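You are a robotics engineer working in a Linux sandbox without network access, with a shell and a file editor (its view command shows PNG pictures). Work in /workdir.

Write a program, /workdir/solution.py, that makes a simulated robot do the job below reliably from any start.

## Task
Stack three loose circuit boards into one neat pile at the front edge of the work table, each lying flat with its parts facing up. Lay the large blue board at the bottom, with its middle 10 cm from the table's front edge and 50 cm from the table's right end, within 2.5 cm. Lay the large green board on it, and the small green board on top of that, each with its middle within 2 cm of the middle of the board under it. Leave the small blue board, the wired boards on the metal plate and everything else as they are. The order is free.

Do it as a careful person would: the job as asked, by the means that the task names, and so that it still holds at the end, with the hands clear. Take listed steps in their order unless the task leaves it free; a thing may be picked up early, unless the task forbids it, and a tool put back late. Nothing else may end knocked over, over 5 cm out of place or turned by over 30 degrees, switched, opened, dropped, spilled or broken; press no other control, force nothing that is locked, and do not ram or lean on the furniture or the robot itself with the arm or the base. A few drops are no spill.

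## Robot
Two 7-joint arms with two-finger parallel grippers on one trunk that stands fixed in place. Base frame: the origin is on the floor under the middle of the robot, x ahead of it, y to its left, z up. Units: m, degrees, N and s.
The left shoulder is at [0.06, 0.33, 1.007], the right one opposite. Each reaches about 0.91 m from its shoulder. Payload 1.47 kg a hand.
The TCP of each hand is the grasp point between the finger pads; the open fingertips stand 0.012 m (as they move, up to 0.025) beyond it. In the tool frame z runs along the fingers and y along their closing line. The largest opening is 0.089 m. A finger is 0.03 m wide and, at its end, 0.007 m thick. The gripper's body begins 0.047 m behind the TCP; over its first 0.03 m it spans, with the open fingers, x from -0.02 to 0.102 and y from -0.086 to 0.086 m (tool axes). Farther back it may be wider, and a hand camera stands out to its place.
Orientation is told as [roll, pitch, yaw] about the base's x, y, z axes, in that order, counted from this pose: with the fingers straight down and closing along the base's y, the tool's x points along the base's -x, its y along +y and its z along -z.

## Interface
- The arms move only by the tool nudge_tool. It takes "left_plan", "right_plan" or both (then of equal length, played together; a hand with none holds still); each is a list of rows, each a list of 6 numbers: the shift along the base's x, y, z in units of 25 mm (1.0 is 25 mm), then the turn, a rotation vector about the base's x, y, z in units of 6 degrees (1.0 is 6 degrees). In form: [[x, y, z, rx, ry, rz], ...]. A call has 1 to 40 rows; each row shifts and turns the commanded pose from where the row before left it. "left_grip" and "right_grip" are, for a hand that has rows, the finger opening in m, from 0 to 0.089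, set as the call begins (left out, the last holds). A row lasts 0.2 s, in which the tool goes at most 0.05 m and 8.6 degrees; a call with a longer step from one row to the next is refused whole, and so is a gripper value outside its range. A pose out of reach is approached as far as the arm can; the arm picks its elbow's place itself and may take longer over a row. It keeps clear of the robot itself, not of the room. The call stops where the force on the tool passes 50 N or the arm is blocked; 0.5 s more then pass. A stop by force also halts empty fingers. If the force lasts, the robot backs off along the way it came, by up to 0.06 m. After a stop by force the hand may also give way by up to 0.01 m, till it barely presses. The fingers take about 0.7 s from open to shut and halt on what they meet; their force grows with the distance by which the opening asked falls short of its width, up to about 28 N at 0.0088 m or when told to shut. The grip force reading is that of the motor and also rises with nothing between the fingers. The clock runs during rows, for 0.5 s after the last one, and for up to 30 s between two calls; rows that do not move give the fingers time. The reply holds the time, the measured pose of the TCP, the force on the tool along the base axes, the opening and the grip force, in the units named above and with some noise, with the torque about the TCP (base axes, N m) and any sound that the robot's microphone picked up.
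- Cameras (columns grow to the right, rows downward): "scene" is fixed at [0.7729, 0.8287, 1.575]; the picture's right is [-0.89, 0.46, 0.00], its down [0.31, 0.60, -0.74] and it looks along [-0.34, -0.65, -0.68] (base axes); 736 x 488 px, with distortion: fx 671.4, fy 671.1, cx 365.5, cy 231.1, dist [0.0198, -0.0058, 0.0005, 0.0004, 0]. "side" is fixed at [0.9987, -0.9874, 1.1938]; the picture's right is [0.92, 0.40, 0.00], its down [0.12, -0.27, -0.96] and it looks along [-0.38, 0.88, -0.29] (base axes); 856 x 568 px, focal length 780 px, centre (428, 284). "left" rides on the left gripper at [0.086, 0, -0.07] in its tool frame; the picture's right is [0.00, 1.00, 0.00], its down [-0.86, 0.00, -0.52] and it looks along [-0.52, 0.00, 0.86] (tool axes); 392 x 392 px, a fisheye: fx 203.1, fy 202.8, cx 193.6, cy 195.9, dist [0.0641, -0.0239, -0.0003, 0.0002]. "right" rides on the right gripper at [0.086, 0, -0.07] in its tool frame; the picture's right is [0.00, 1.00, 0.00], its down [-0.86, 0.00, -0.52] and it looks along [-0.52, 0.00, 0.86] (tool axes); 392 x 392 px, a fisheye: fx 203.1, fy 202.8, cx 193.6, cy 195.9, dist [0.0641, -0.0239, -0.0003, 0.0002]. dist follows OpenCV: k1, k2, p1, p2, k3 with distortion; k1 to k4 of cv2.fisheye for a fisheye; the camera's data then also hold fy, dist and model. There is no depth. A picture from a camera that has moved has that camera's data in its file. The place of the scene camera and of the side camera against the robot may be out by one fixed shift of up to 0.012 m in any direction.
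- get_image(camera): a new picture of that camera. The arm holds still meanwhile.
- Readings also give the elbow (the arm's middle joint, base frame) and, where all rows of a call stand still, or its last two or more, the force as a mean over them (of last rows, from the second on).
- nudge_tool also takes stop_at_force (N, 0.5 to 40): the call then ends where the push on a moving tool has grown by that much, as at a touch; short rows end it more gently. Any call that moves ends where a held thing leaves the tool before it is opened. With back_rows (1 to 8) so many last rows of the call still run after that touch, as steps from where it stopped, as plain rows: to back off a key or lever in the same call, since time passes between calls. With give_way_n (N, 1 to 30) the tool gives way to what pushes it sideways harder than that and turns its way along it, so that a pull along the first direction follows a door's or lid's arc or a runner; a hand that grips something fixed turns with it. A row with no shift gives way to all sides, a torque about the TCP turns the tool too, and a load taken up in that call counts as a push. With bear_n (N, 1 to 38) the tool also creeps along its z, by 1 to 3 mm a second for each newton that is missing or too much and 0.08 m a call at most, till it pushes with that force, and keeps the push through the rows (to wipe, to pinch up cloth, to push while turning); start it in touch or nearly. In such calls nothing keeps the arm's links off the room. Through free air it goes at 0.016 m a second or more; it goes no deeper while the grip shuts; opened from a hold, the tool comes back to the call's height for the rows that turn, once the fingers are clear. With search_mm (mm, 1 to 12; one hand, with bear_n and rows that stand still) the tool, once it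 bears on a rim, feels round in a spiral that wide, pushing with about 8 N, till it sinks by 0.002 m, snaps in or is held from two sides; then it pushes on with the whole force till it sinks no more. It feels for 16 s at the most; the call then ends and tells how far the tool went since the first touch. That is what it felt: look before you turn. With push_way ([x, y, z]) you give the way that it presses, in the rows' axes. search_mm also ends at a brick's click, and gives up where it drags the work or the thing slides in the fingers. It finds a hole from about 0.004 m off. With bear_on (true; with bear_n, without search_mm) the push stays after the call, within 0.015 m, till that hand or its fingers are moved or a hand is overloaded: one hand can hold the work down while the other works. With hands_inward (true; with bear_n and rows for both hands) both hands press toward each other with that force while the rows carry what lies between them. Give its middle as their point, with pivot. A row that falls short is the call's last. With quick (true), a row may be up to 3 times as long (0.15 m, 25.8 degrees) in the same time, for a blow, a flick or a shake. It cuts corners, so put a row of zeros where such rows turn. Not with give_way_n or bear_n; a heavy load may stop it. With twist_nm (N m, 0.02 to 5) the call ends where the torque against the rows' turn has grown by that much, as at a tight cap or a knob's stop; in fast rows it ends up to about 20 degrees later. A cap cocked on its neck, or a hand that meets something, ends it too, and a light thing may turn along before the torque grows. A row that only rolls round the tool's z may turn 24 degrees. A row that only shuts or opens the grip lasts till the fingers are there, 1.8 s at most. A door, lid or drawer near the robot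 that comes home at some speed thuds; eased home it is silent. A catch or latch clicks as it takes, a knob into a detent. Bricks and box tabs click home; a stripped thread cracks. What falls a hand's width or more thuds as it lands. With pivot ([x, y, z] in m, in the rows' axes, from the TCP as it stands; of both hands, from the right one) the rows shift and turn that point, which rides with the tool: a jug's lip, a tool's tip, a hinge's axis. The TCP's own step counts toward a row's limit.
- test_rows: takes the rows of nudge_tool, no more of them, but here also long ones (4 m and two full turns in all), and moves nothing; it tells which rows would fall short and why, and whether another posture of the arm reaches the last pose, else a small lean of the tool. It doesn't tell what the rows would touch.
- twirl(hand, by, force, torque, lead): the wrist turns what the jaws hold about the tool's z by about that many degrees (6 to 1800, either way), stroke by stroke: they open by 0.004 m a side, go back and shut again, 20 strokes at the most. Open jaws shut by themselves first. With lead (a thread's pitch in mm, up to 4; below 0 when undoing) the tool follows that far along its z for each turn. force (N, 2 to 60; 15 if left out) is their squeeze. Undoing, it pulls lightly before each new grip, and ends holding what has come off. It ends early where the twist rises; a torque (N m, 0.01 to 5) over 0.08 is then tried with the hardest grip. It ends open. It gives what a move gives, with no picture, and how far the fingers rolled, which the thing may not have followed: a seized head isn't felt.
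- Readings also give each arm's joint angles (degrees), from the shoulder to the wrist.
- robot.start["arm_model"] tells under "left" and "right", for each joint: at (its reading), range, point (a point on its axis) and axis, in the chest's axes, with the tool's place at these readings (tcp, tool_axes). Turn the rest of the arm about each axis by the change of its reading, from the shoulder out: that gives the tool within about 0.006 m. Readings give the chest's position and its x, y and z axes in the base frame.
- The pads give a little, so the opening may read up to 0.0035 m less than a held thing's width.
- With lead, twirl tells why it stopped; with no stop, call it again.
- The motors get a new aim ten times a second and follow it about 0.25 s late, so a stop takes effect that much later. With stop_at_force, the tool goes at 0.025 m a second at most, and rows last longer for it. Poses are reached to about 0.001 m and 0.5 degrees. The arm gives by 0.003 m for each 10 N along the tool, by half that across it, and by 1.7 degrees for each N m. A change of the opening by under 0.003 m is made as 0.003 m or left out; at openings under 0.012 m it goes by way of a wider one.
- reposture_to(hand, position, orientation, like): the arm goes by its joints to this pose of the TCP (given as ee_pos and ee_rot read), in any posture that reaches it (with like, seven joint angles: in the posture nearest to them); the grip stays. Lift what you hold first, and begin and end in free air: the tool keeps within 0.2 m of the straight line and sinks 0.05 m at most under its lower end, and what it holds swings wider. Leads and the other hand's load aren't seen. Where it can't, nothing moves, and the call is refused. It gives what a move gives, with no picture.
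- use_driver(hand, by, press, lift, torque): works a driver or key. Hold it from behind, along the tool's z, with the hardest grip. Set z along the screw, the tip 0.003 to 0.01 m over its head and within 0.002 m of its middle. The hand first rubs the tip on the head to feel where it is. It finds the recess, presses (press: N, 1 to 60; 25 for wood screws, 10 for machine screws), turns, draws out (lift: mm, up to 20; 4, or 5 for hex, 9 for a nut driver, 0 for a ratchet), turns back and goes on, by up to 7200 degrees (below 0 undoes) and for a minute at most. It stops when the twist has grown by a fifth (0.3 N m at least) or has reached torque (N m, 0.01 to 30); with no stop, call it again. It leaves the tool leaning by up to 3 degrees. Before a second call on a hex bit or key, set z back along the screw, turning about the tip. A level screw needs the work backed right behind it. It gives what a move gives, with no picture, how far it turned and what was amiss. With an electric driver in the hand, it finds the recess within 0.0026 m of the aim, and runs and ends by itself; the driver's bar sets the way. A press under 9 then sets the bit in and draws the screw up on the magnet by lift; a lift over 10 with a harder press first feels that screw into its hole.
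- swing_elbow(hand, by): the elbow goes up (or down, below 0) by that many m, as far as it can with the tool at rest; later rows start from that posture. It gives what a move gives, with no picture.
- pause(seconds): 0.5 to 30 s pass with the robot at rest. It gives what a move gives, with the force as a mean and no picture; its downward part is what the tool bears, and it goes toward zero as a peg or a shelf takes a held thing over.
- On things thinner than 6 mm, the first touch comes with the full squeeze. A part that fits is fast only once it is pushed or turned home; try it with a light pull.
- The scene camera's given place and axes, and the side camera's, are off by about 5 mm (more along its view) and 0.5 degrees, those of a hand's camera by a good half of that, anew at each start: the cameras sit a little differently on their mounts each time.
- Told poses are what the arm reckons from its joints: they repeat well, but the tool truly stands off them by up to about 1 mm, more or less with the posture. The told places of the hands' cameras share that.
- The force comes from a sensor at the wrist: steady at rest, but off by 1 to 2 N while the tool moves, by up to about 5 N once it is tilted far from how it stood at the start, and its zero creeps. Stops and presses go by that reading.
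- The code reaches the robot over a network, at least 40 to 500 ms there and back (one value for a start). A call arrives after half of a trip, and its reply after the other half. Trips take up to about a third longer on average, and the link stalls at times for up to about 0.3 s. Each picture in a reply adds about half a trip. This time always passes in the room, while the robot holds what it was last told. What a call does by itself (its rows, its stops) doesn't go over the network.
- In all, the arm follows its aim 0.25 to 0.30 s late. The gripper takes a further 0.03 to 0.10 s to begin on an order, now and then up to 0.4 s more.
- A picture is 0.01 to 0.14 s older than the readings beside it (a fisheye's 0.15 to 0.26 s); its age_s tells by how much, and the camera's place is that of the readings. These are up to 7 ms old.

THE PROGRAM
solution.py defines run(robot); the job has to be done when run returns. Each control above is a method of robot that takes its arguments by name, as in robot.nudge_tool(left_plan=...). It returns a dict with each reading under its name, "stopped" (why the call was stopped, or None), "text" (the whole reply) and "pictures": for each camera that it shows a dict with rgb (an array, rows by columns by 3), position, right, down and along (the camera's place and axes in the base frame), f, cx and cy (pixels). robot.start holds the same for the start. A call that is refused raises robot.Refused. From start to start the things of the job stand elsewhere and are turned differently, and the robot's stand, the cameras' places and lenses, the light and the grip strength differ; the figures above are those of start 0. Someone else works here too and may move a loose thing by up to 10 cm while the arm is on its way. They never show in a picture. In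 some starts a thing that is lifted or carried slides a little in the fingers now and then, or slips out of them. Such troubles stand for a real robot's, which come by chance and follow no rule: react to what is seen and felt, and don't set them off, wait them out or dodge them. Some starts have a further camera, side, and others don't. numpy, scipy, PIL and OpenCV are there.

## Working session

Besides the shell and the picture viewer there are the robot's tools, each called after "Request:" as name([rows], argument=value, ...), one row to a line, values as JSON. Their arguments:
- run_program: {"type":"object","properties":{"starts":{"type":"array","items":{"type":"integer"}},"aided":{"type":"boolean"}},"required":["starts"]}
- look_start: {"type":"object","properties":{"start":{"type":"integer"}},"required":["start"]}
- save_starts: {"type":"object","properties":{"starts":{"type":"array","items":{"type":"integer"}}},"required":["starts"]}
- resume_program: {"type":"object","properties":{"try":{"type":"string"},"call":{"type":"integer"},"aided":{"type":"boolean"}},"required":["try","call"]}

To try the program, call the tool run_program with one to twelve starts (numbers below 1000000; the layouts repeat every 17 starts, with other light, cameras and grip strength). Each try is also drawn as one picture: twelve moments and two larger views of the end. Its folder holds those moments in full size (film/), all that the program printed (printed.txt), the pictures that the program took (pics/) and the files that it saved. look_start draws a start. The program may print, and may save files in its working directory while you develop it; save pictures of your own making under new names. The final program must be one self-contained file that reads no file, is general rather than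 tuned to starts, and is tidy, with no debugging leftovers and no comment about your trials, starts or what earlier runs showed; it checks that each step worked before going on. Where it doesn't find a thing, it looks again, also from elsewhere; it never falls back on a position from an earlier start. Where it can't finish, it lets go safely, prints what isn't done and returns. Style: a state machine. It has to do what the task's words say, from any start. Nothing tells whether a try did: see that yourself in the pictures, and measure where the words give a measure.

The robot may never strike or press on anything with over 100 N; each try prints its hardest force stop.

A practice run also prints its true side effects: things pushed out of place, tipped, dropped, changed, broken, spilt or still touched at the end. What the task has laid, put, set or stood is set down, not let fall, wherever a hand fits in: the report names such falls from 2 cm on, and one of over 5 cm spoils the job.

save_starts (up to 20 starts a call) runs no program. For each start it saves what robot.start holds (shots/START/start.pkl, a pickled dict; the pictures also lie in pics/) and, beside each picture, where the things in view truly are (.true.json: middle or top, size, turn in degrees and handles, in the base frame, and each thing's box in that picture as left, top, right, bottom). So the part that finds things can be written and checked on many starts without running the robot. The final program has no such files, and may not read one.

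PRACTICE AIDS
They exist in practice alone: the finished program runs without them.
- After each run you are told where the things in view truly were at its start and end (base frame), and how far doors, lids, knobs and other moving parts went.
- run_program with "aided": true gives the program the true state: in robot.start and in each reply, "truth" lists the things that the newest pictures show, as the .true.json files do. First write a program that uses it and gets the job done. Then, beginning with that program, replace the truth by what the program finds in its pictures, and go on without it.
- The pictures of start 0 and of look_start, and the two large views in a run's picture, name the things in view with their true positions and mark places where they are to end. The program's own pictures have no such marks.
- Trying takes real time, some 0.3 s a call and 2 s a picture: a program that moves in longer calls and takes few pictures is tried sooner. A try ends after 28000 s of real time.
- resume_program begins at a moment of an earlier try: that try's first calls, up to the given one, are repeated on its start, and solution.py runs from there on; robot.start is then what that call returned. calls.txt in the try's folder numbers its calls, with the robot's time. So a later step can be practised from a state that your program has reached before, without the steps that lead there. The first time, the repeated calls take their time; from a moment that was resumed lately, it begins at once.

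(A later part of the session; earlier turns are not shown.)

Request:
run_program(starts=[8,9,10,11,12,13,15,16], aided=true)

```text
start 8: the program ran to its end; ended at 189 s after 93 calls; force stops 0; side effects: none; picture: runs/008_start8/film.png
truly, at the start (base frame, m): video board middle [0.683, 0.219, 0.767], turned -31.0 degrees; work table middle [0.994, 0.35, 0.38], turned -90.0 degrees; sound board middle [0.684, -0.215, 0.767], turned 125.0 degrees; serial board middle [0.819, -0.044, 0.764], turned 103.0 degrees
truly, at the end (base frame, m): video board middle [0.647, -0.001, 0.767], turned 1.0 degrees; work table middle [0.994, 0.35, 0.38], turned -90.0 degrees; sound board middle [0.646, -0.001, 0.779], turned -179.0 degrees; serial board middle [0.643, 0.0, 0.786], turned 91.0 degrees
truly, parts that move: voltage dial turns from 0 (shut) to 270 (open) degrees: 0 at the start, 0 to 0 on the way, 0 at the end
The three boards are stacked.

start 9: the program ran to its end; ended at 198 s after 100 calls; force stops 0; side effects: none; picture: runs/008_start9/film.png
truly, at the start (base frame, m): video board middle [0.689, 0.232, 0.767], turned 86.0 degrees; work table middle [0.994, 0.35, 0.38], turned -90.0 degrees; sound board middle [0.669, -0.264, 0.767], turned 99.0 degrees; serial board middle [0.8, -0.07, 0.764], turned -80.0 degrees; flux brush middle [0.819, -0.21, 0.766], turned -90.0 degrees; dead logic chip middle [0.847, -0.34, 0.768], turned -89.0 degrees; scrap tray middle [0.845, -0.34, 0.77], turned -90.0 degrees; dead logic chip middle [0.849, -0.36, 0.768], turned -83.0 degrees; glass dish middle [0.86, -0.44, 0.772], turned -90.0 degrees; adapter board middle [0.93, -0.38, 0.765],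 turned -82.0 degrees
truly, at the end (base frame, m): video board middle [0.652, 0.001, 0.767], turned -1.0 degrees; work table middle [0.994, 0.35, 0.38], turned -90.0 degrees; sound board middle [0.655, -0.001, 0.779], turned 0.0 degrees; serial board middle [0.661, 0.003, 0.786], turned -89.0 degrees
PICK, large green board: it is no longer where it was
The three boards are stacked.

start 10: the program ran to its end; ended at 218 s after 135 calls; force stops 0; side effects: none; picture: runs/008_start10/film.png
truly, at the start (base frame, m): video board middle [0.719, 0.242, 0.767], turned 147.0 degrees; work table middle [0.994, 0.4, 0.38], turned -90.0 degrees; sound board middle [0.666, -0.173, 0.767], turned 167.0 degrees; serial board middle [0.8, -0.02, 0.764], turned -80.0 degrees; debug probe middle [0.828, 0.146, 0.764], turned -90.0 degrees; flux brush middle [0.818, -0.16, 0.766], turned -90.0 degrees
truly, at the end (base frame, m): video board middle [0.648, 0.052, 0.767], turned 180.0 degrees; work table middle [0.994, 0.4, 0.38], turned -90.0 degrees; sound board middle [0.651, 0.05, 0.779], turned 180.0 degrees; serial board middle [0.641, 0.053, 0.786], turned -89.0 degrees
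CARRY, large blue board: it is not in the fingers
PICK, large blue board: it is no longer where it was
SET_DOWN, small green board: it is not in the fingers
The three boards are stacked.

start 11: the program ran to its end; ended at 204 s after 110 calls; force stops 0; side effects: none; picture: runs/008_start11/film.png
truly, at the start (base frame, m): video board middle [0.726, 0.264, 0.767], turned -35.0 degrees; work table middle [0.994, 0.4, 0.38], turned -90.0 degrees; sound board middle [0.715, -0.24, 0.767], turned 26.0 degrees; serial board middle [0.8, -0.02, 0.764], turned -80.0 degrees
truly, at the end (base frame, m): video board middle [0.652, 0.051, 0.767], turned 0.0 degrees; work table middle [0.994, 0.4, 0.38], turned -90.0 degrees; sound board middle [0.656, 0.049, 0.779], turned 0.0 degrees; serial board middle [0.66, 0.047, 0.786], turned -90.0 degrees
The three boards are stacked.

start 12: the program ran to its end; ended at 163 s after 93 calls; force stops 0; side effects: none; picture: runs/008_start12/film.png
truly, at the start (base frame, m): video board middle [0.734, 0.225, 0.767], turned 72.0 degrees; work table middle [1.044, 0.35, 0.38], turned -90.0 degrees; sound board middle [0.739, -0.212, 0.767], turned 151.0 degrees; serial board middle [0.867, -0.046, 0.764], turned -174.0 degrees
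truly, at the end (base frame, m): video board middle [0.701, 0.001, 0.767], turned 1.0 degrees; work table middle [1.044, 0.35, 0.38], turned -90.0 degrees; sound board middle [0.7, 0.0, 0.779], turned -180.0 degrees; serial board middle [0.698, 0.002, 0.786], turned 180.0 degrees
truly, parts that move: voltage dial turns from 0 (shut) to 270 (open) degrees: 0 at the start, 0 to 0 on the way, 0 at the end
The three boards are stacked.

start 13: the program ran to its end; ended at 229 s after 136 calls; force stops 0; side effects: none; picture: runs/008_start13/film.png
truly, at the start (base frame, m): video board middle [0.657, 0.208, 0.767], turned -126.0 degrees; work table middle [0.944, 0.35, 0.38], turned -90.0 degrees; sound board middle [0.623, -0.258, 0.767], turned -102.0 degrees; serial board middle [0.761, -0.043, 0.764], turned 1.0 degrees; debug probe middle [0.778, 0.096, 0.764], turned -90.0 degrees
truly, at the end (base frame, m): video board middle [0.601, -0.002, 0.767], turned -180.0 degrees; work table middle [0.944, 0.35, 0.38], turned -90.0 degrees; sound board middle [0.602, -0.001, 0.779], turned 178.0 degrees; serial board middle [0.595, -0.004, 0.786], turned 0.0 degrees; dead logic chip middle [0.799, -0.36, 0.768], turned -83.0 degrees; scrap tray middle [0.795, -0.34, 0.77], turned -90.0 degrees; dead logic chip middle [0.797, -0.34, 0.768], turned -89.0 degrees; dead logic chip middle [0.795, -0.32, 0.768], turned -95.0 degrees; flux brush middle [0.768, -0.21, 0.766], turned -90.0 degrees; glass dish middle [0.81, -0.44, 0.772], turned -90.0 degrees
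CARRY, large blue board: it is not in the fingers
CARRY, large green board: it is not in the fingers
CARRY, small green board: it is not in the fingers
The three boards are stacked.

start 15: the program ran to its end; ended at 162 s after 94 calls; force stops 0; side effects: none; picture: runs/008_start15/film.png
truly, at the start (base frame, m): video board middle [0.658, 0.265, 0.767], turned -122.0 degrees; work table middle [0.944, 0.4, 0.38], turned -90.0 degrees; sound board middle [0.643, -0.2, 0.767], turned 36.0 degrees; serial board middle [0.756, 0.06, 0.764], turned 179.0 degrees; flux brush middle [0.768, -0.16, 0.766], turned -90.0 degrees
truly, at the end (base frame, m): video board middle [0.6, 0.051, 0.767], turned 179.0 degrees; work table middle [0.944, 0.4, 0.38], turned -90.0 degrees; sound board middle [0.603, 0.051, 0.779], turned 179.0 degrees; serial board middle [0.604, 0.053, 0.786], turned 179.0 degrees; dead logic chip middle [0.799, -0.31, 0.768], turned -83.0 degrees; glass dish middle [0.81, -0.39, 0.772], turned -90.0 degrees; scrap tray middle [0.795, -0.29, 0.77], turned -90.0 degrees; dead logic chip middle [0.797, -0.29, 0.768], turned -89.0 degrees; dead logic chip middle [0.795, -0.27, 0.768], turned -95.0 degrees; flux brush middle [0.768, -0.16, 0.766], turned -90.0 degrees
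The three boards are stacked.

start 16: the program ran to its end; ended at 221 s after 127 calls; force stops 0; side effects: none; picture: runs/008_start16/film.png
truly, at the start (base frame, m): video board middle [0.63, 0.229, 0.767], turned 154.0 degrees; work table middle [0.944, 0.35, 0.38], turned -90.0 degrees; sound board middle [0.633, -0.258, 0.767], turned -172.0 degrees; serial board middle [0.754, -0.012, 0.764], turned -94.0 degrees; debug probe middle [0.778, 0.096, 0.764], turned -90.0 degrees; orange jumper wire middle [0.859, 0.25, 0.849]; cream debug wire middle [0.836, 0.181, 0.782]; green debug wire middle [0.84, 0.178, 0.785]; blue debug wire middle [0.839, 0.18, 0.78]; purple debug wire middle [0.842, 0.177, 0.778]; long white jumper wire middle [0.877, 0.281, 0.864]; pink jumper wire middle [0.879, 0.277, 0.859]; black jumper cap middle [0.896, 0.24, 0.888], turned -90.0 degrees; black jumper cap middle [0.896, 0.255, 0.888], turned -90.0 degrees; flux brush middle [0.768, -0.21, 0.766], turned -90.0 degrees; small logic chip middle [0.904, 0.242, 0.886], turned -90.0 degrees
truly, at the end (base frame, m): video board middle [0.6, 0.001, 0.767], turned 180.0 degrees; work table middle [0.944, 0.35, 0.38], turned -90.0 degrees; sound board middle [0.6, 0.001, 0.779], turned -180.0 degrees; serial board middle [0.596, 0.001, 0.786], turned -89.0 degrees; dead logic chip middle [0.799, -0.36, 0.768], turned -83.0 degrees; scrap tray middle [0.795, -0.34, 0.77], turned -90.0 degrees; dead logic chip middle [0.797, -0.34, 0.768], turned -89.0 degrees; flux brush middle [0.768, -0.21, 0.766], turned -90.0 degrees; glass dish middle [0.81, -0.44, 0.772], turned -90.0 degrees
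PICK, large green board: it is no longer where it was
CARRY, small green board: it is not in the fingers
CARRY, small green board: it is not in the fingers
The three boards are stacked.
```

```bash
cd /workdir; grep -h "  rest " runs/008*/log.txt | awk '{print $2,$3,$5,$7}' | paste - - - ; grep -B12 -A22 "SET_DOWN, small" runs/008_start10/log.txt | cut -c1-165;  grep -h "\[finish" runs/008*/log.txt | grep -o "true t[0-9]*" | tr '\n' ' '
```

```text
large blue 0.1 0.7586	large green 1.0 0.7585	small green 3.1 0.7586
large blue 0.3 0.7586	large blue 0.1 0.7590	large green 0.5 0.7583
small green 1.2 0.7584	large blue 0.1 0.7590	large green 0.7 0.7586
small green 0.2 0.7587	large blue 0.5 0.7584	large green 4.1 0.7587
small green 0.6 0.7584	large blue 0.1 0.7587	large green 0.8 0.7586
small green -0.1 0.7588	large blue 0.3 0.7586	large green 3.1 0.7588
small green 0.5 0.7588	large blue 0.1 0.7577	large green 0.7 0.7585
small green -0.6 0.7584	large blue 0.0 0.7580	large green 0.6 0.7589
small green 1.2 0.7586		
  [inspect r p33 170s] ser [ 0.722 -0.077  0.759] y-80 t1.0 | err [-1.  3.] true t0 z[0.76, 0.767]
    172.6 r 7 [0.7292, -0.1006, 0.8325] [0.0, 0.2, -170.2] [0.0, 0.2, -0.3] 0.0203 [11, 61, 18, 47, -16, 74, 15] 
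    173.9 r 2 [0.7284, -0.1024, 0.8026] [0.1, -0.3, -170.7] [0.1, 0.1, 0.2] 0.0203 [11, 63, 17, 48, -16, 71, 16] 
    177.8 r 32 [0.7286, -0.1026, 0.7878] [0.1, -0.3, -170.7] [0.0, 0.4, 0.5] 0.0203 [11, 64, 17, 49, -16, 69, 16] stopped in row 17 (right hand): the force on the to
    178.8 r 1 [0.7287, -0.1026, 0.7878] [0.1, -0.3, -170.7] [0.1, 0.2, 0.4] 0.0203 [11, 64, 17, 49, -16, 69, 16] 
    179.8 r 1 [0.7286, -0.1025, 0.7879] [0.1, -0.3, -170.7] [0.2, 0.6, 0.4] 0.0065 [11, 64, 17, 49, -16, 69, 16] 
  [pick r p35 180s] ser [ 0.722 -0.079  0.761] y-80 t0.5 | err [-1. -0.] true t0 z[0.76, 0.767]
    181.2 r 4 [0.7286, -0.1028, 0.822] [0.1, -0.3, -170.7] [0.4, 0.2, -0.5] 0.0065 [11, 62, 17, 47, -16, 73, 15] 
    184.3 r 12 [0.6472, 0.0287, 0.822] [0.1, 0.0, -179.8] [0.3, 0.1, 0.1] 0.0029 [22, 55, 16, 60, -15, 67, 38] 
  [carry r p37 184s] ser [0.645 0.054 0.797] y-90 t0.3 | err [-0.  1.] true t0 z[0.782, 0.789]
    185.2 r 2 [0.6472, 0.0286, 0.8218] [0.1, 0.0, 179.7] [0.1, 0.4, -0.1] 0.0 [23, 55, 16, 60, -14, 67, 38] stopped in row 1 (right hand): the held thing left the to
  [set_down r p37 185s] ser [0.645 0.053 0.797] y-90 t0.3 | err [-0.  0.] true t0 z[0.782, 0.789]
SET_DOWN, small green board: it is not in the fingers
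    186.6 r 4 [0.6472, 0.0289, 0.8591] [0.1, 0.0, 179.7] [0.4, 0.0, -0.3] 0.0 [23, 53, 16, 57, -14, 72, 38] 
  [recover r p37 187s] ser [0.645 0.053 0.797] y-90 t0.3 | err [-0.  0.] true t0 z[0.782, 0.789]
    190.4 r 16 [0.4396, -0.4006, 0.9861] [0.0, 0.0, 179.8] [0.4, 0.3, 0.0] 0.0887 [-12, -17, 1, 131, 0, 66, -11] 
    193.2 l 11 [0.5722, 0.0877, 0.9073] [-0.4, 30.8, 154.3] [-0.3, 0.1, 0.0] 0.0883 [128, -73, -84, 124, -97, 66, 53] 
  [inspect l p38 193s] ser [0.647 0.052 0.785] y-90 t2.6 | err [ 2. -1.] true t0 z[0.782, 0.789]
    195.8 l 9 [0.6503, 0.0277, 0.8602] [0.2, 0.1, -179.9] [-0.2, 0.0, 0.1] 0.0199 [170, -76, -95, 66, -75, 92, 55] 
    197.2 l 3 [0.6473, 0.0277, 0.8213] [0.2, 0.1, -179.9] [0.1, -0.3, 0.2] 0.0199 [168, -78, -97, 69, -77, 88, 57] 
    200.9 l 30 [0.6469, 0.0274, 0.8096] [0.2, 0.1, -179.9] [0.3, -0.4, 1.1] 0.0199 [168, -79, -97, 69, -77, 87, 57] stopped in row 16 (left hand): the force on the t
    201.8 l 1 [0.6469, 0.0274, 0.8097] [0.2, 0.1, -179.9] [0.1, -0.3, 1.1] 0.0199 [168, -79, -97, 69, -77, 87, 57] 
    203.0 l 1 [0.6469, 0.0274, 0.8096] [0.2, 0.1, -179.9] [0.3, -0.2, 0.4] 0.0065 [168, -79, -97, 69, -77, 87, 57] 
  [pick l p40 203s] ser [0.647 0.052 0.783] y-90 t6.2 | err [ 2. -0.] true t4 z[0.779, 0.793]
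    204.0 l 2 [0.6481, 0.0309, 0.8221] [5.9, -1.5, 180.0] [0.2, -0.1, -0.4] 0.0065 [165, -80, -94, 71, -75, 85, 55] 
    205.2 l 2 [0.6456, 0.0307, 0.822] [5.8, -1.4, 179.9] [0.2, -0.1, 0.1] 0.0065 [164, -80, -94, 72, -75, 85, 56] 
  [carry l p42 205s] ser [0.65  0.047 0.798] y-91 t3.2 | err [ 7. -6.] true t3 z[0.79, 0.802]
    206.4 l 2 [0.6452, 0.0312, 0.822] [5.6, -4.3, -179.2] [0.0, -0.5, 0.3] 0.0065 [166, -80, -94, 68, -73, 88, 54] 
    209.2 l 40 [0.646, 0.0312, 0.813] [5.5, -4.2, -179.3] [-0.2, -0.3, 0.5] 0.0065 [166, -81, -95, 68, -73, 87, 54] stopped in row 11 (left hand): the force on the t
    210.2 l 1 [0.6456, 0.0313, 0.813] [5.6, -4.3, -179.2] [0.0, -0.5, 0.4] 0.016 [166, -81, -95, 68, -73, 87, 54] 
    211.8 l 5 [0.6457, 0.0319, 0.8631] [5.5, -4.2, -179.2] [-0.2, 0.0, 0.4] 0.016 [167, -77, -93, 65, -70, 91, 54] 
  rest small green board 3.1 table 0.7586
Laid the small green board down at [0.649 0.048].
  [set_down l p42 212s] ser [0.649 0.048 0.788] y-90 t0.4 | err [ 8. -5.] true t1 z[0.782, 0.79]
    214.4 l 10 [0.5761, 0.0819, 0.8978] [-0.2, 30.8, 154.1] [-0.2, 0.2, 0.3] 0.0887 [129, -73, -86, 123, -97, 64, 53] 
true t0 true t0 true t1 true t0 true t0 true t0 true t0 true t0 true t0 true t0 true t0 true t5 true t0 true t0 true t0 true t0 true t0 true t0 true t0 true t0 true t0 true t0 true t0 true t5 
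```

```bash
cd /workdir; grep -v "^    " runs/008_start16/log.txt | tail -22 | cut -c1-130; grep -h "\[carry" runs/00[78]*/log.txt | grep -v "true t[01] " | cut -c1-130; grep -h Drew runs/00[78]*/log.txt | sort | uniq -c
```

```text
  [inspect r p26 140s] ser [ 0.754 -0.012  0.761] y-94 t0.2 | err [-0. -0.] true t0 z[0.76, 0.767]
Drew the small green board by 0.06 m.
  [draw r p27 153s] ser [ 0.714 -0.062  0.761] y-94 t0.2 | err [-4. -2.] true t0 z[0.76, 0.767]
  [inspect r p28 156s] ser [ 0.717 -0.059  0.761] y-94 t0.2 | err [-1.  1.] true t0 z[0.76, 0.767]
  [pick r p30 167s] ser [ 0.717 -0.06   0.764] y-94 t0.2 | err [-1. -1.] true t0 z[0.76, 0.767]
  [carry r p30 168s] ser [ 0.716 -0.061  0.798] y-94 t0.1 | err [-1.  4.] true t0 z[0.76, 0.767]
CARRY, small green board: it is not in the fingers
  [recover r p30 170s] ser [ 0.716 -0.061  0.798] y-94 t0.1 | err [-1.  4.] true t0 z[0.76, 0.767]
  [inspect r p31 173s] ser [ 0.717 -0.065  0.76 ] y-99 t0.5 | err [ 0. -0.] true t0 z[0.76, 0.767]
  [pick r p33 184s] ser [ 0.717 -0.065  0.764] y-99 t0.4 | err [-1. -0.] true t0 z[0.76, 0.767]
  [carry r p34 188s] ser [ 0.602 -0.003  0.798] y-91 t0.2 | err [-29.  13.] true t4 z[0.782, 0.794]
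CARRY, small green board: it is not in the fingers
  [recover r p34 190s] ser [ 0.602 -0.003  0.798] y-91 t0.2 | err [-29.  13.] true t4 z[0.782, 0.794]
  [inspect r p35 192s] ser [ 0.631 -0.016  0.788] y-94 t1.9 | err [-0.  0.] true t4 z[0.782, 0.794]
  [pick r p37 204s] ser [ 0.631 -0.016  0.79 ] y-94 t0.2 | err [-0. -1.] true t3 z[0.783, 0.793]
  [carry r p39 207s] ser [0.595 0.001 0.796] y-91 t3.8 | err [-1.  0.] true t3 z[0.791, 0.802]
  rest small green board 0.5 table 0.7588
Laid the small green board down at [0.594 0.001].
  [set_down r p39 215s] ser [0.594 0.001 0.786] y-90 t0.1 | err [-2. -0.] true t0 z[0.782, 0.789]
  [inspect r p40 217s] ser [0.594 0.001 0.793] y-89 t4.3 | err [-2. -0.] true t0 z[0.782, 0.789]
The three boards are stacked.
  [finish r p40 221s] vid [0.6   0.001 0.761] y180 t0.2 | err [ 0. -0.] true t0 z[0.76, 0.773] sou [ 0.6   -0.     0.779] y-180 t0
  [carry l p17 100s] vid [ 0.698 -0.001  0.779] y-0 t3.9 | err [-1. -1.] true t3 z[0.771, 0.793]
  [carry r p32 174s] sou [ 0.708 -0.032  0.786] y-16 t0.3 | err [-5. 50.] true t3 z[0.759, 0.78]
  [carry l p42 205s] ser [0.65  0.047 0.798] y-91 t3.2 | err [ 7. -6.] true t3 z[0.79, 0.802]
  [carry r p26 137s] sou [ 0.602 -0.004  0.783] y-179 t3.7 | err [-2. -4.] true t2 z[0.777, 0.795]
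  [carry r p24 128s] sou [0.6   0.    0.783] y180 t2.7 | err [ 1. -1.] true t3 z[0.775, 0.794]
  [carry r p34 188s] ser [ 0.602 -0.003  0.798] y-91 t0.2 | err [-29.  13.] true t4 z[0.782, 0.794]
  [carry r p39 207s] ser [0.595 0.001 0.796] y-91 t3.8 | err [-1.  0.] true t3 z[0.791, 0.802]
      1 Drew the large green board by 0.03 m.
      1 Drew the small green board by 0.01 m.
      2 Drew the small green board by 0.03 m.
      1 Drew the small green board by 0.04 m.
      1 Drew the small green board by 0.06 m.
      3 Drew the small green board by 0.08 m.
      1 Drew the small green board by 0.09 m.
      2 Drew the small green board by 0.10 m.
      1 Drew the small green board by 0.11 m.
      1 Drew the small green board by 0.12 m.
      1 Drew the small green board by 0.13 m.
      2 Drew the small green board by 0.17 m.
      1 Drew the small green board by 0.21 m.
```

```bash
cd /workdir && wc -l dev/part1.py dev/part2.py dev/debug.py && cat dev/part1.py
```

```text
  459 dev/part1.py
  656 dev/part2.py
   52 dev/debug.py
 1167 total
"""Stack three loose circuit boards at the front edge of the work table.

The boards are found by fitting a model of each to the pictures of the hand cameras. Each is
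pinched by a part that stands up from it, carried low and set down by touch; one that lies out
of reach is first drawn closer under a fingertip. A state machine surveys the table again after
every move and takes its next move from what it sees.

Units are metres, degrees and newtons, in the robot's base frame.
"""
from collections import Counter
from dataclasses import dataclass
from enum import Enum, auto
from itertools import product

import cv2
import numpy as np
from scipy.ndimage import gaussian_filter1d
from scipy.sparse import coo_matrix
from scipy.sparse.csgraph import dijkstra
from scipy.spatial.transform import Rotation


class Trouble(Exception):
    """A step did not go as it should."""


# ------------------------------------------------------------------------------------ geometry

UP = np.array([0.0, 0.0, 1.0])


def turn(yaw, pitch=0.0):
    return Rotation.from_euler("xyz", [0.0, pitch, yaw], degrees=True).as_matrix()


def unwrap(angle, around):
    """The same angle, written within half a turn of another."""
    return around + (angle - around + 180.0) % 360.0 - 180.0


def lifted(points, z):
    """Points of a plane as 3-d points at height z."""
    points = np.asarray(points, float)[..., :2]
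    return np.concatenate([points, np.full(points.shape[:-1] + (1,), z)], axis=-1)


def grid(xs, ys):
    """The points of a grid, rows along ys and columns along xs."""
    return np.stack(np.meshgrid(xs, ys), axis=-1)


def span(half, step):
    count = int(round(half / step))
    return np.arange(-count, count + 1) * step


def apart(a, b):
    """The distance between two places, seen from above."""
    return float(np.linalg.norm(np.asarray(a)[:2] - np.asarray(b)[:2]))


def rectangle(half_x, half_y):
    return np.array([[-1, -1], [1, -1], [1, 1], [-1, 1]]) * np.array([half_x, half_y])


def overlap(first, second):
    """The middle of what two convex outlines share, seen from above, or None."""
    area, corners = cv2.intersectConvexConvex(np.float32(first[:, :2] * 1000), np.float32(second[:, :2] * 1000))
    return corners.reshape(-1, 2).mean(axis=0) / 1000 if area > 1.0 else None


@dataclass
class Pose:
    at: np.ndarray
    axes: np.ndarray

    @property
    def yaw(self):
        return float(np.degrees(np.arctan2(self.axes[1, 0], self.axes[0, 0])))

    @property
    def tilt(self):
        return float(np.degrees(np.arccos(np.clip(self.axes[2, 2], -1.0, 1.0))))

    def world(self, points):
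        return np.asarray(points) @ self.axes.T + self.at

    def local(self, points):
        return (np.asarray(points) - self.at) @ self.axes

    def carrying(self, relative):
        return Pose(self.world(relative.at), self.axes @ relative.axes)

    def relative(self, other):
        return Pose(self.local(other.at), self.axes.T @ other.axes)

    def inverse(self):
        return Pose(-self.at @ self.axes, self.axes.T)

    def raised(self, height):
        return Pose(self.at + height * UP, self.axes)

    def levelled(self):
        """The pose without a tilt that is too small to be measured well."""
        return Pose(self.at, turn(self.yaw)) if self.tilt < 3.0 else self

    def height_at(self, place):
        """The height of the pose's own x-y plane over a place."""
        return self.at[2] - (place[:2] - self.at[:2]) @ self.axes[:2, 2] / self.axes[2, 2]


# -------------------------------------------------------------------------------------- boards
# A board's frame lies in the middle of its plate's upper face.

PLATE_TOP = 0.0046      # the upper face above the tips of the pins that a board stands on


def block(x, y, width, length, height):
    """A part of a board, given in mm, as (outline, height)."""
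    return (rectangle(width / 2, length / 2) + [x, y]) / 1000.0, height / 1000.0


@dataclass(frozen=True)
class Ridge:
    """A place to pinch a board: a part that runs along the board's y."""
    x: float
    y: float
    floor: float        # what the fingertips come down on, above the plate
    top: float
    width: float

    @property
    def hover(self):
        """How far the fingertips stay off the floor while they pinch."""
        return 0.17 * (self.top - self.floor)


@dataclass(frozen=True, eq=False)
class Board:
    name: str
    tint: tuple         # weights of red, green and blue that are positive on the plate alone
    half: tuple
    parts: tuple
    ridges: tuple
    spot: tuple         # a bare place for a fingertip to draw the board by
    seat: tuple         # the middle of the parts that carry the next board, and their height

    @property
    def radius(self):
        return float(np.hypot(*self.half))

    @property
    def top(self):
        return max(height for _, height in self.parts)

    def outline(self, pose, margin=0.0):
        return pose.world(lifted(rectangle(self.half[0] + margin, self.half[1] + margin), 0.0))

    def bare_plate(self, eye, half, step):
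        """A map, half wide to each side, of where the plate itself shows from the point eye."""
        size = len(span(half, step))
        mask = np.zeros((size, size), np.uint8)

        def paint(points, value):
            pixels = cv2.convexHull((points / step + size // 2).astype(np.float32))
            cv2.fillConvexPoly(mask, np.round(pixels * 16).astype(np.int32), value, cv2.LINE_AA, 4)

        paint(rectangle(self.half[0] - step / 2, self.half[1] - step / 2), 255)
        for foot, height in self.parts:
            head = eye[:2] + (foot - eye[:2]) * eye[2] / (eye[2] - height)
            paint(np.vstack([foot, head]), 0)
        return mask.astype(np.float32) / 255.0


GREEN_TINT, BLUE_TINT = (-0.75, 1.0, -0.4), (-0.45, -0.7, 1.0)
SOCKETS_AND_PADS = (block(-45, 10, 5, 51, 8.5), block(45, 10, 5, 51, 8.5), block(-1, -44.4, 87, 4.5, 0))
FLUX_STAIN = (np.array([[-27, 0], [-25, 7], [-12, 12], [7, 14.5], [10, -1], [2, -10], [-6, -15],
                        [-15, -14.5], [-24, -8]]) / 1000.0, 0.0)

BLUE = Board(
    "large blue board", BLUE_TINT, (0.05, 0.0495),
    SOCKETS_AND_PADS + (block(-8, 13, 16, 51.5, 3),)
    + tuple(block(x, y, 9, 20.3, 3) for x in (14, 28.2) for y in (-7, 25)),
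    (Ridge(-0.045, 0.008, 0.0, 0.0085, 0.005), Ridge(0.045, 0.008, 0.003, 0.0085, 0.005)),
    (0.004, 0.009), (0.0, 0.0, 0.0075))
GREEN = Board(
    "large green board", GREEN_TINT, (0.05, 0.0495),
    SOCKETS_AND_PADS + (block(4, 24, 36, 15.5, 3), block(-25, -4.5, 9, 10, 3), block(28.5, -26.3, 11, 15.5, 4))
    + tuple(block(x, y, 5.5, 5.5, 5.6) for x, y in ((-8, -3.5), (2, -3.5), (14, 2.5), (30, 2.5))),
    (Ridge(-0.045, 0.019, 0.0, 0.0085, 0.005), Ridge(0.045, 0.024, 0.0, 0.0085, 0.005)),
    (-0.015, 0.009), (0.005, -0.001, 0.0055))
SMALL = Board(
    "small green board", GREEN_TINT, (0.035, 0.03),
    (block(24, 5, 9, 20.3, 3), block(-1, -24.5, 56, 4.5, 0), FLUX_STAIN),
    (Ridge(0.024, 0.003, 0.0, 0.003, 0.0064),),
    (-0.004, 0.0), (0.0, 0.0, 0.003))
PILE = (BLUE, GREEN, SMALL)


# -------------------------------------------------------------------------------------- vision

def fingertip(opening):
    """How far the fingertips stand beyond the TCP."""
    return float(np.interp(opening, [0.0, 0.02, 0.045, 0.07, 0.089], [0.024, 0.0246, 0.0232, 0.0182, 0.0117]))


class View:
    """A picture and its camera; for a hand's camera also the tool's pose and opening."""

    def __init__(self, picture, tool=None, opening=0.0, shift=0.0):
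        self.picture, self.tool, self.opening = picture, tool, opening
        self.rgb = np.asarray(picture["rgb"], np.float32)
        self.eye = np.asarray(picture["position"], float) + shift
        self.axes = np.array([picture["right"], picture["down"], picture["along"]], float)

    def pixels(self, points):
        """Where the points lie in the picture, and whether they lie in it."""
        camera = self.picture
        x, y, z = np.moveaxis((points - self.eye) @ self.axes.T, -1, 0)
        k = camera.get("dist", np.zeros(5))
        off_axis = np.hypot(x, y) + 1e-9
        angle = np.arctan2(off_axis, z)
        if camera.get("model") == "fisheye":
            scale = angle * np.polyval([k[3], k[2], k[1], k[0], 1.0], angle ** 2) / off_axis
            a, b = x * scale, y * scale
        else:
            a, b = x / np.maximum(z, 1e-3), y / np.maximum(z, 1e-3)
            r2 = a * a + b * b
            scale = np.polyval([k[4], k[1], k[0], 1.0], r2)
            a, b = (a * scale + 2 * k[2] * a * b + k[3] * (r2 + 2 * a * a),
                    b * scale + 2 * k[3] * a * b + k[2] * (r2 + 2 * b * b))
        u, v = camera["f"] * a + camera["cx"], camera.get("fy", camera["f"]) * b + camera["cy"]
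        rows, columns = self.rgb.shape[:2]
        inside = (angle < np.radians(60)) & (u > 1) & (v > 1) & (u < columns - 2) & (v < rows - 2)
        return u.astype(np.float32), v.astype(np.float32), inside

    def behind_hand(self, points):
        if self.tool is None:
            return np.zeros(points.shape[:-1], bool)
        eye = self.tool.local(self.eye)
        ray = self.tool.local(points) - eye
        hidden = np.zeros(points.shape[:-1], bool)
        for depth in np.linspace(0.014, -0.016, 6):
            share = (depth - eye[0]) / np.minimum(ray[..., 0], -1e-6)
            side = np.abs(eye[1] + share * ray[..., 1]) - self.opening / 2
            behind_tip = fingertip(self.opening) - eye[2] - share * ray[..., 2]
            thickness = np.interp(behind_tip, [0.0, 0.055, 0.07], [0.008, 0.02, 0.05])
            hidden |= (share < 1.0) & (behind_tip > 0.0) & (side > -0.002) & (side < thickness)
        return hidden | (eye[2] + (0.02 - eye[0]) * ray[..., 2] / np.minimum(ray[..., 0], -1e-6) < -0.043)

    def behind_board(self, points, board, pose):
        eye = pose.local(self.eye)
        ray = pose.local(points) - eye
        hidden = np.zeros(points.shape[:-1], bool)
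        for height in (-0.002, board.top):
            crossing = eye[:2] + ray[..., :2] * (height - eye[2]) / np.minimum(ray[..., 2:], -1e-6)
            hidden |= np.all(np.abs(crossing) < np.array(board.half) + 0.001, axis=-1)
        return hidden

    def colours(self, points, covers=()):
        """The colours at an array of points, and which of them the camera really sees."""
        u, v, seen = self.pixels(points)
        seen &= ~self.behind_hand(points)
        for board, pose in covers:
            seen &= ~self.behind_board(points, board, pose)
        return cv2.remap(self.rgb, u, v, cv2.INTER_LINEAR), seen

    def grain(self, point):
        """The size of a pixel on a level surface at that point."""
        ray = self.eye - point
        distance = np.linalg.norm(ray)
        return distance / self.picture["f"] * np.sqrt(distance / max(ray[2], 0.02))


def plate_share(colours, board):
    """From 0 to 1, how much each colour of a map is that of the board's plate, in light or shade."""
    tinted = np.maximum(colours @ np.float32(board.tint), 0.0)
    nearby = cv2.blur(cv2.dilate(cv2.blur(tinted, (3, 3)), np.ones((13, 13))), (7, 7))
    return np.clip(tinted / np.maximum(0.75 * nearby, 0.15 * (colours.max(axis=-1) + 25.0)), 0.0, 1.0)


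@dataclass
class Fit:
    pose: Pose
    match: float        # how well the board's pattern agrees with the picture, up to 1
    seen: float         # the share of the board's edges that the camera sees

    @property
    def good(self):
        return self.match > 0.68 and self.seen > 0.33


def rough_poses(view, board, centre, reach, covers=()):
    """The likeliest level poses of a board within reach of centre, by its pattern of plate and parts."""
    step, half = 0.002, board.radius + 0.008
    offsets = span(reach + half, step)
    colours, seen = view.colours(lifted(grid(offsets, offsets) + centre[:2], centre[2]), covers)
    share = plate_share(colours, board) * seen
    evidence = (share - 0.5 * seen).astype(np.float32)
    border = len(span(half, step)) // 2
    side = 2 * int(board.half[1] / step) + 1
    count, labels = cv2.connectedComponents((cv2.blur(share, (side, side)) > 0.22).astype(np.uint8))
    own = np.abs(grid(span(half, step), span(half, step))) - board.half
    weight = np.where(own.max(axis=-1) < 0, 1.0, 0.6) * (own.max(axis=-1) < 0.008)
    found = []
    for label in range(1, count):
        rows, columns = np.nonzero(labels[border:-border, border:-border] == label)
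        if len(rows) == 0:
            continue
        top, left = rows.min(), columns.min()
        window = evidence[top:rows.max() + 2 * border + 1, left:columns.max() + 2 * border + 1]
        corner = centre[:2] + offsets[[left + border, top + border]]
        middle = lifted(corner + step * np.array([np.ptp(columns), np.ptp(rows)]) / 2, centre[2])
        for yaw in range(0, 360, 6):
            plate = board.bare_plate(Pose(middle, turn(yaw)).local(view.eye), half, step)
            pattern = ((plate - np.average(plate, weights=weight)) * weight).astype(np.float32)
            pattern = cv2.warpAffine(pattern, cv2.getRotationMatrix2D((border, border), -yaw, 1.0), pattern.shape)
            _, score, _, place = cv2.minMaxLoc(cv2.matchTemplate(window, pattern, cv2.TM_CCORR))
            found.append((score, Pose(lifted(corner + step * np.array(place), centre[2]), turn(yaw))))
    poses = []
    for _, pose in sorted(found, key=lambda entry: -entry[0]):
        if all(apart(pose.at, other.at) > 0.02 or abs(unwrap(pose.yaw - other.yaw, 0)) > 25 for other in poses):
            poses.append(pose)
        if len(poses) == 4:
            break
    return poses


def model_edges(board, eye):
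    """Points on the borders of the bare plate as seen from eye, with normals that point off the plate."""
    step, half = 0.0004, max(board.half) + 0.004
    plate = board.bare_plate(eye, half, step)
    contours, _ = cv2.findContours((plate > 0.5).astype(np.uint8), cv2.RETR_LIST, cv2.CHAIN_APPROX_NONE)
    columns, rows = np.vstack(contours)[::5, 0].T
    smooth = cv2.GaussianBlur(plate, (0, 0), 1.5)
    slope = np.stack(np.gradient(smooth)[::-1], axis=-1)[rows, columns]
    steep = np.linalg.norm(slope, axis=1, keepdims=True) + 1e-6
    normals = -slope / steep
    points = np.stack([columns, rows], axis=1) + normals * (smooth[rows, columns, None] - 0.5) / steep
    return ((points - len(plate) // 2) * step)[steep[:, 0] > 0.18], normals[steep[:, 0] > 0.18]


def edge_responses(view, board, pose, covers, reach):
    """The model's edges, which of them show, and how steeply the plate's colour ends at offsets across them."""
    eye, grain = pose.local(view.eye), view.grain(pose.at)
    points, normals = model_edges(board, eye)
    offsets = span(reach + grain, grain / 3)
    colours, visible = view.colours(pose.world(lifted(points[:, None] + offsets[:, None] * normals[:, None], 0.0)), covers)
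    fall = -gaussian_filter1d(colours @ np.float32(board.tint), 2.0, axis=1, order=1, mode="nearest") * visible
    return points, normals, visible[:, np.abs(offsets) < 1.5 * grain].all(axis=1), offsets, fall


def best_shift(view, board, pose, covers):
    """The pose shifted in its plane to where the picture's edges agree most with the model's."""
    _, normals, _, offsets, fall = edge_responses(view, board, pose, covers, 0.009)
    shifts = grid(span(0.006, 0.001), span(0.006, 0.001)).reshape(-1, 2)
    index = np.clip(np.searchsorted(offsets, shifts @ normals.T), 0, len(offsets) - 1)
    agreement = np.tanh(fall / (np.percentile(fall.max(axis=1), 60) + 1e-6))[np.arange(len(normals)), index].sum(axis=1)
    return Pose(pose.world(lifted(shifts[np.argmax(agreement)], 0.0)), pose.axes)


def fit_edges(view, board, pose, covers, free):
    """Move a pose until the model's edges lie on those of the picture; out of its plane only if free."""
    first, grain = pose, view.grain(pose.at)
    play = np.clip(0.001 / grain, 0.05, 1.0) ** 2 if free else 1e-4
    stiffness = 1.0 / np.array([0.05, 0.05, 0.02 * play, 0.12 * play, 0.12 * play, 1.0])
    for reach in np.geomspace(0.004, 0.0015, 6 if free else 3):
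        eye = pose.local(view.eye)
        if eye[2] < 0.03:
            return Fit(first, 0.0, 0.0)
        points, normals, seen, offsets, fall = edge_responses(view, board, pose, covers, reach)
        if seen.sum() < 20:
            return Fit(first, 0.0, 0.0)
        peak = np.argmax((fall * np.exp(-0.5 * (offsets / reach) ** 2))[:, 1:-1], axis=1) + 1
        before, strength, after = (fall[np.arange(len(peak)), peak + i] for i in (-1, 0, 1))
        shift = offsets[peak] + grain / 3 * np.clip((after - before) / np.maximum(4 * strength - 2 * (before + after), 1e-6), -1, 1)
        trust = np.clip(strength / (np.percentile(strength[seen], 70) + 1e-6), 0.0, 1.0) ** 2 * seen
        rise = np.sum(normals * (points - eye[:2]), axis=1) / eye[2]
        lever = points[:, 0] * normals[:, 1] - points[:, 1] * normals[:, 0]
        effect = np.column_stack([normals, rise, rise * points[:, 1], -rise * points[:, 0], lever])
        so_far = np.concatenate([pose.axes.T @ (pose.at - first.at), Rotation.from_matrix(first.axes.T @ pose.axes).as_rotvec()])
        change = np.zeros(6)
        for tolerance in (reach, reach / 2, reach / 3):
            weight = np.sqrt(trust) / (1.0 + ((shift - effect @ change) / tolerance) ** 2) / (2 * grain)
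            change = np.linalg.lstsq(np.vstack([effect * weight[:, None], np.diag(stiffness)]),
                                     np.concatenate([shift * weight, -so_far * stiffness]), rcond=None)[0]
        pose = pose.carrying(Pose(change[:3], Rotation.from_rotvec(change[3:]).as_matrix()))
    return Fit(pose, pattern_match(view, board, pose, covers), float(seen.mean()))


def refine(view, board, pose, covers=()):
    """Fit a board near a pose, changing its height and tilt only where that matches clearly better."""
    if pose.local(view.eye)[2] < 0.03:
        return Fit(pose, 0.0, 0.0)
    flat = fit_edges(view, board, best_shift(view, board, pose, covers), covers, free=False)
    free = fit_edges(view, board, flat.pose, covers, free=True)
    return free if free.match > flat.match + 0.01 else flat


def pattern_match(view, board, pose, covers=()):
    """The correlation between the board's pattern of plate and parts at that pose and the picture."""
    step, half = 0.001, max(board.half) + 0.004
    points = grid(span(half, step), span(half, step))
    colours, seen = view.colours(pose.world(lifted(points, 0.0)), covers)
    seen &= np.all(np.abs(points) < np.array(board.half) + 0.003, axis=-1)
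    plate = board.bare_plate(pose.local(view.eye), half, step)
    plate = cv2.GaussianBlur(plate, (0, 0), np.hypot(view.grain(pose.at) / step, 1.0))[seen]
    share = cv2.GaussianBlur(plate_share(colours, board), (0, 0), 1.0)[seen]
    if len(share) < 100 or share.std() < 0.1 or plate.std() < 0.1:
        return 0.0
    return float(np.corrcoef(plate, share)[0, 1])


def find(view, board, centre, reach, covers=()):
    """The pose of a board within reach of centre, or None."""
    fits = [refine(view, board, pose, covers) for pose in rough_poses(view, board, centre, reach, covers)]
    best = max((fit for fit in fits if fit.good), key=lambda fit: fit.match * fit.seen ** 0.25, default=None)
    return best and best.pose


def track(view, board, pose, covers=()):
    """The pose of a board that is still about where it was, or None."""
    fit = refine(view, board, pose, covers)
    return fit.pose if fit.good else find(view, board, pose.at, 0.03, covers)


def stray_plate(view, board, pose, covers):
    """The middle of any plate that shows beside the place where a covered board should be, or None."""
    step = 0.002
    points = lifted(grid(span(0.085, step), span(0.085, step)), 0.0)
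    colours, seen = view.colours(pose.world(points), covers)
    beside = np.any(np.abs(points[..., :2]) > np.array(board.half) + 0.008, axis=-1)
    stray = seen & beside & (plate_share(colours, board) > 0.8)
    return pose.world(points[stray].mean(axis=0)) if stray.sum() * step ** 2 > 3e-4 else None


def paleness(colours):
    """Low on the table's strongly coloured wood, higher on the floor and on most things."""
    return np.log((colours[..., 2] + 6.0) / (colours[..., 0] + 6.0))


def find_edge(views, guess, depth, length):
    """A frame on an edge of the table, x pointing inwards, if two views agree on one near the guess."""
    across, along, slants = span(depth, 0.002), span(length, 0.005), span(15.0, 0.25)
    points = guess.world(lifted(grid(across, along), 0.0))
    columns = np.arange(len(across)) + np.round(
        -np.tan(np.radians(slants))[:, None, None] * along[:, None] / 0.002).astype(int)
    votes = []
    for view in views:
        colours, seen = view.colours(points)
        seen &= across < guess.local(view.eye)[0] + 0.02
        seen = cv2.erode(seen.astype(np.uint8), np.ones((1, 9)), borderValue=0)
        fall = -gaussian_filter1d(paleness(colours), 2.0, axis=1, order=1)
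        vote = np.tanh(fall / 0.15) * seen * 0.005
        votes.append(vote[np.arange(len(along))[:, None], np.clip(columns, 0, len(across) - 1)].sum(axis=1))
    slant, offset = np.unravel_index(np.argmax(sum(votes)), votes[0].shape)
    if sum(vote[slant, offset] > 0.04 for vote in votes) < 2:
        return None
    return guess.carrying(Pose(np.array([across[offset], 0.0, 0.0]), turn(slants[slant])))
```

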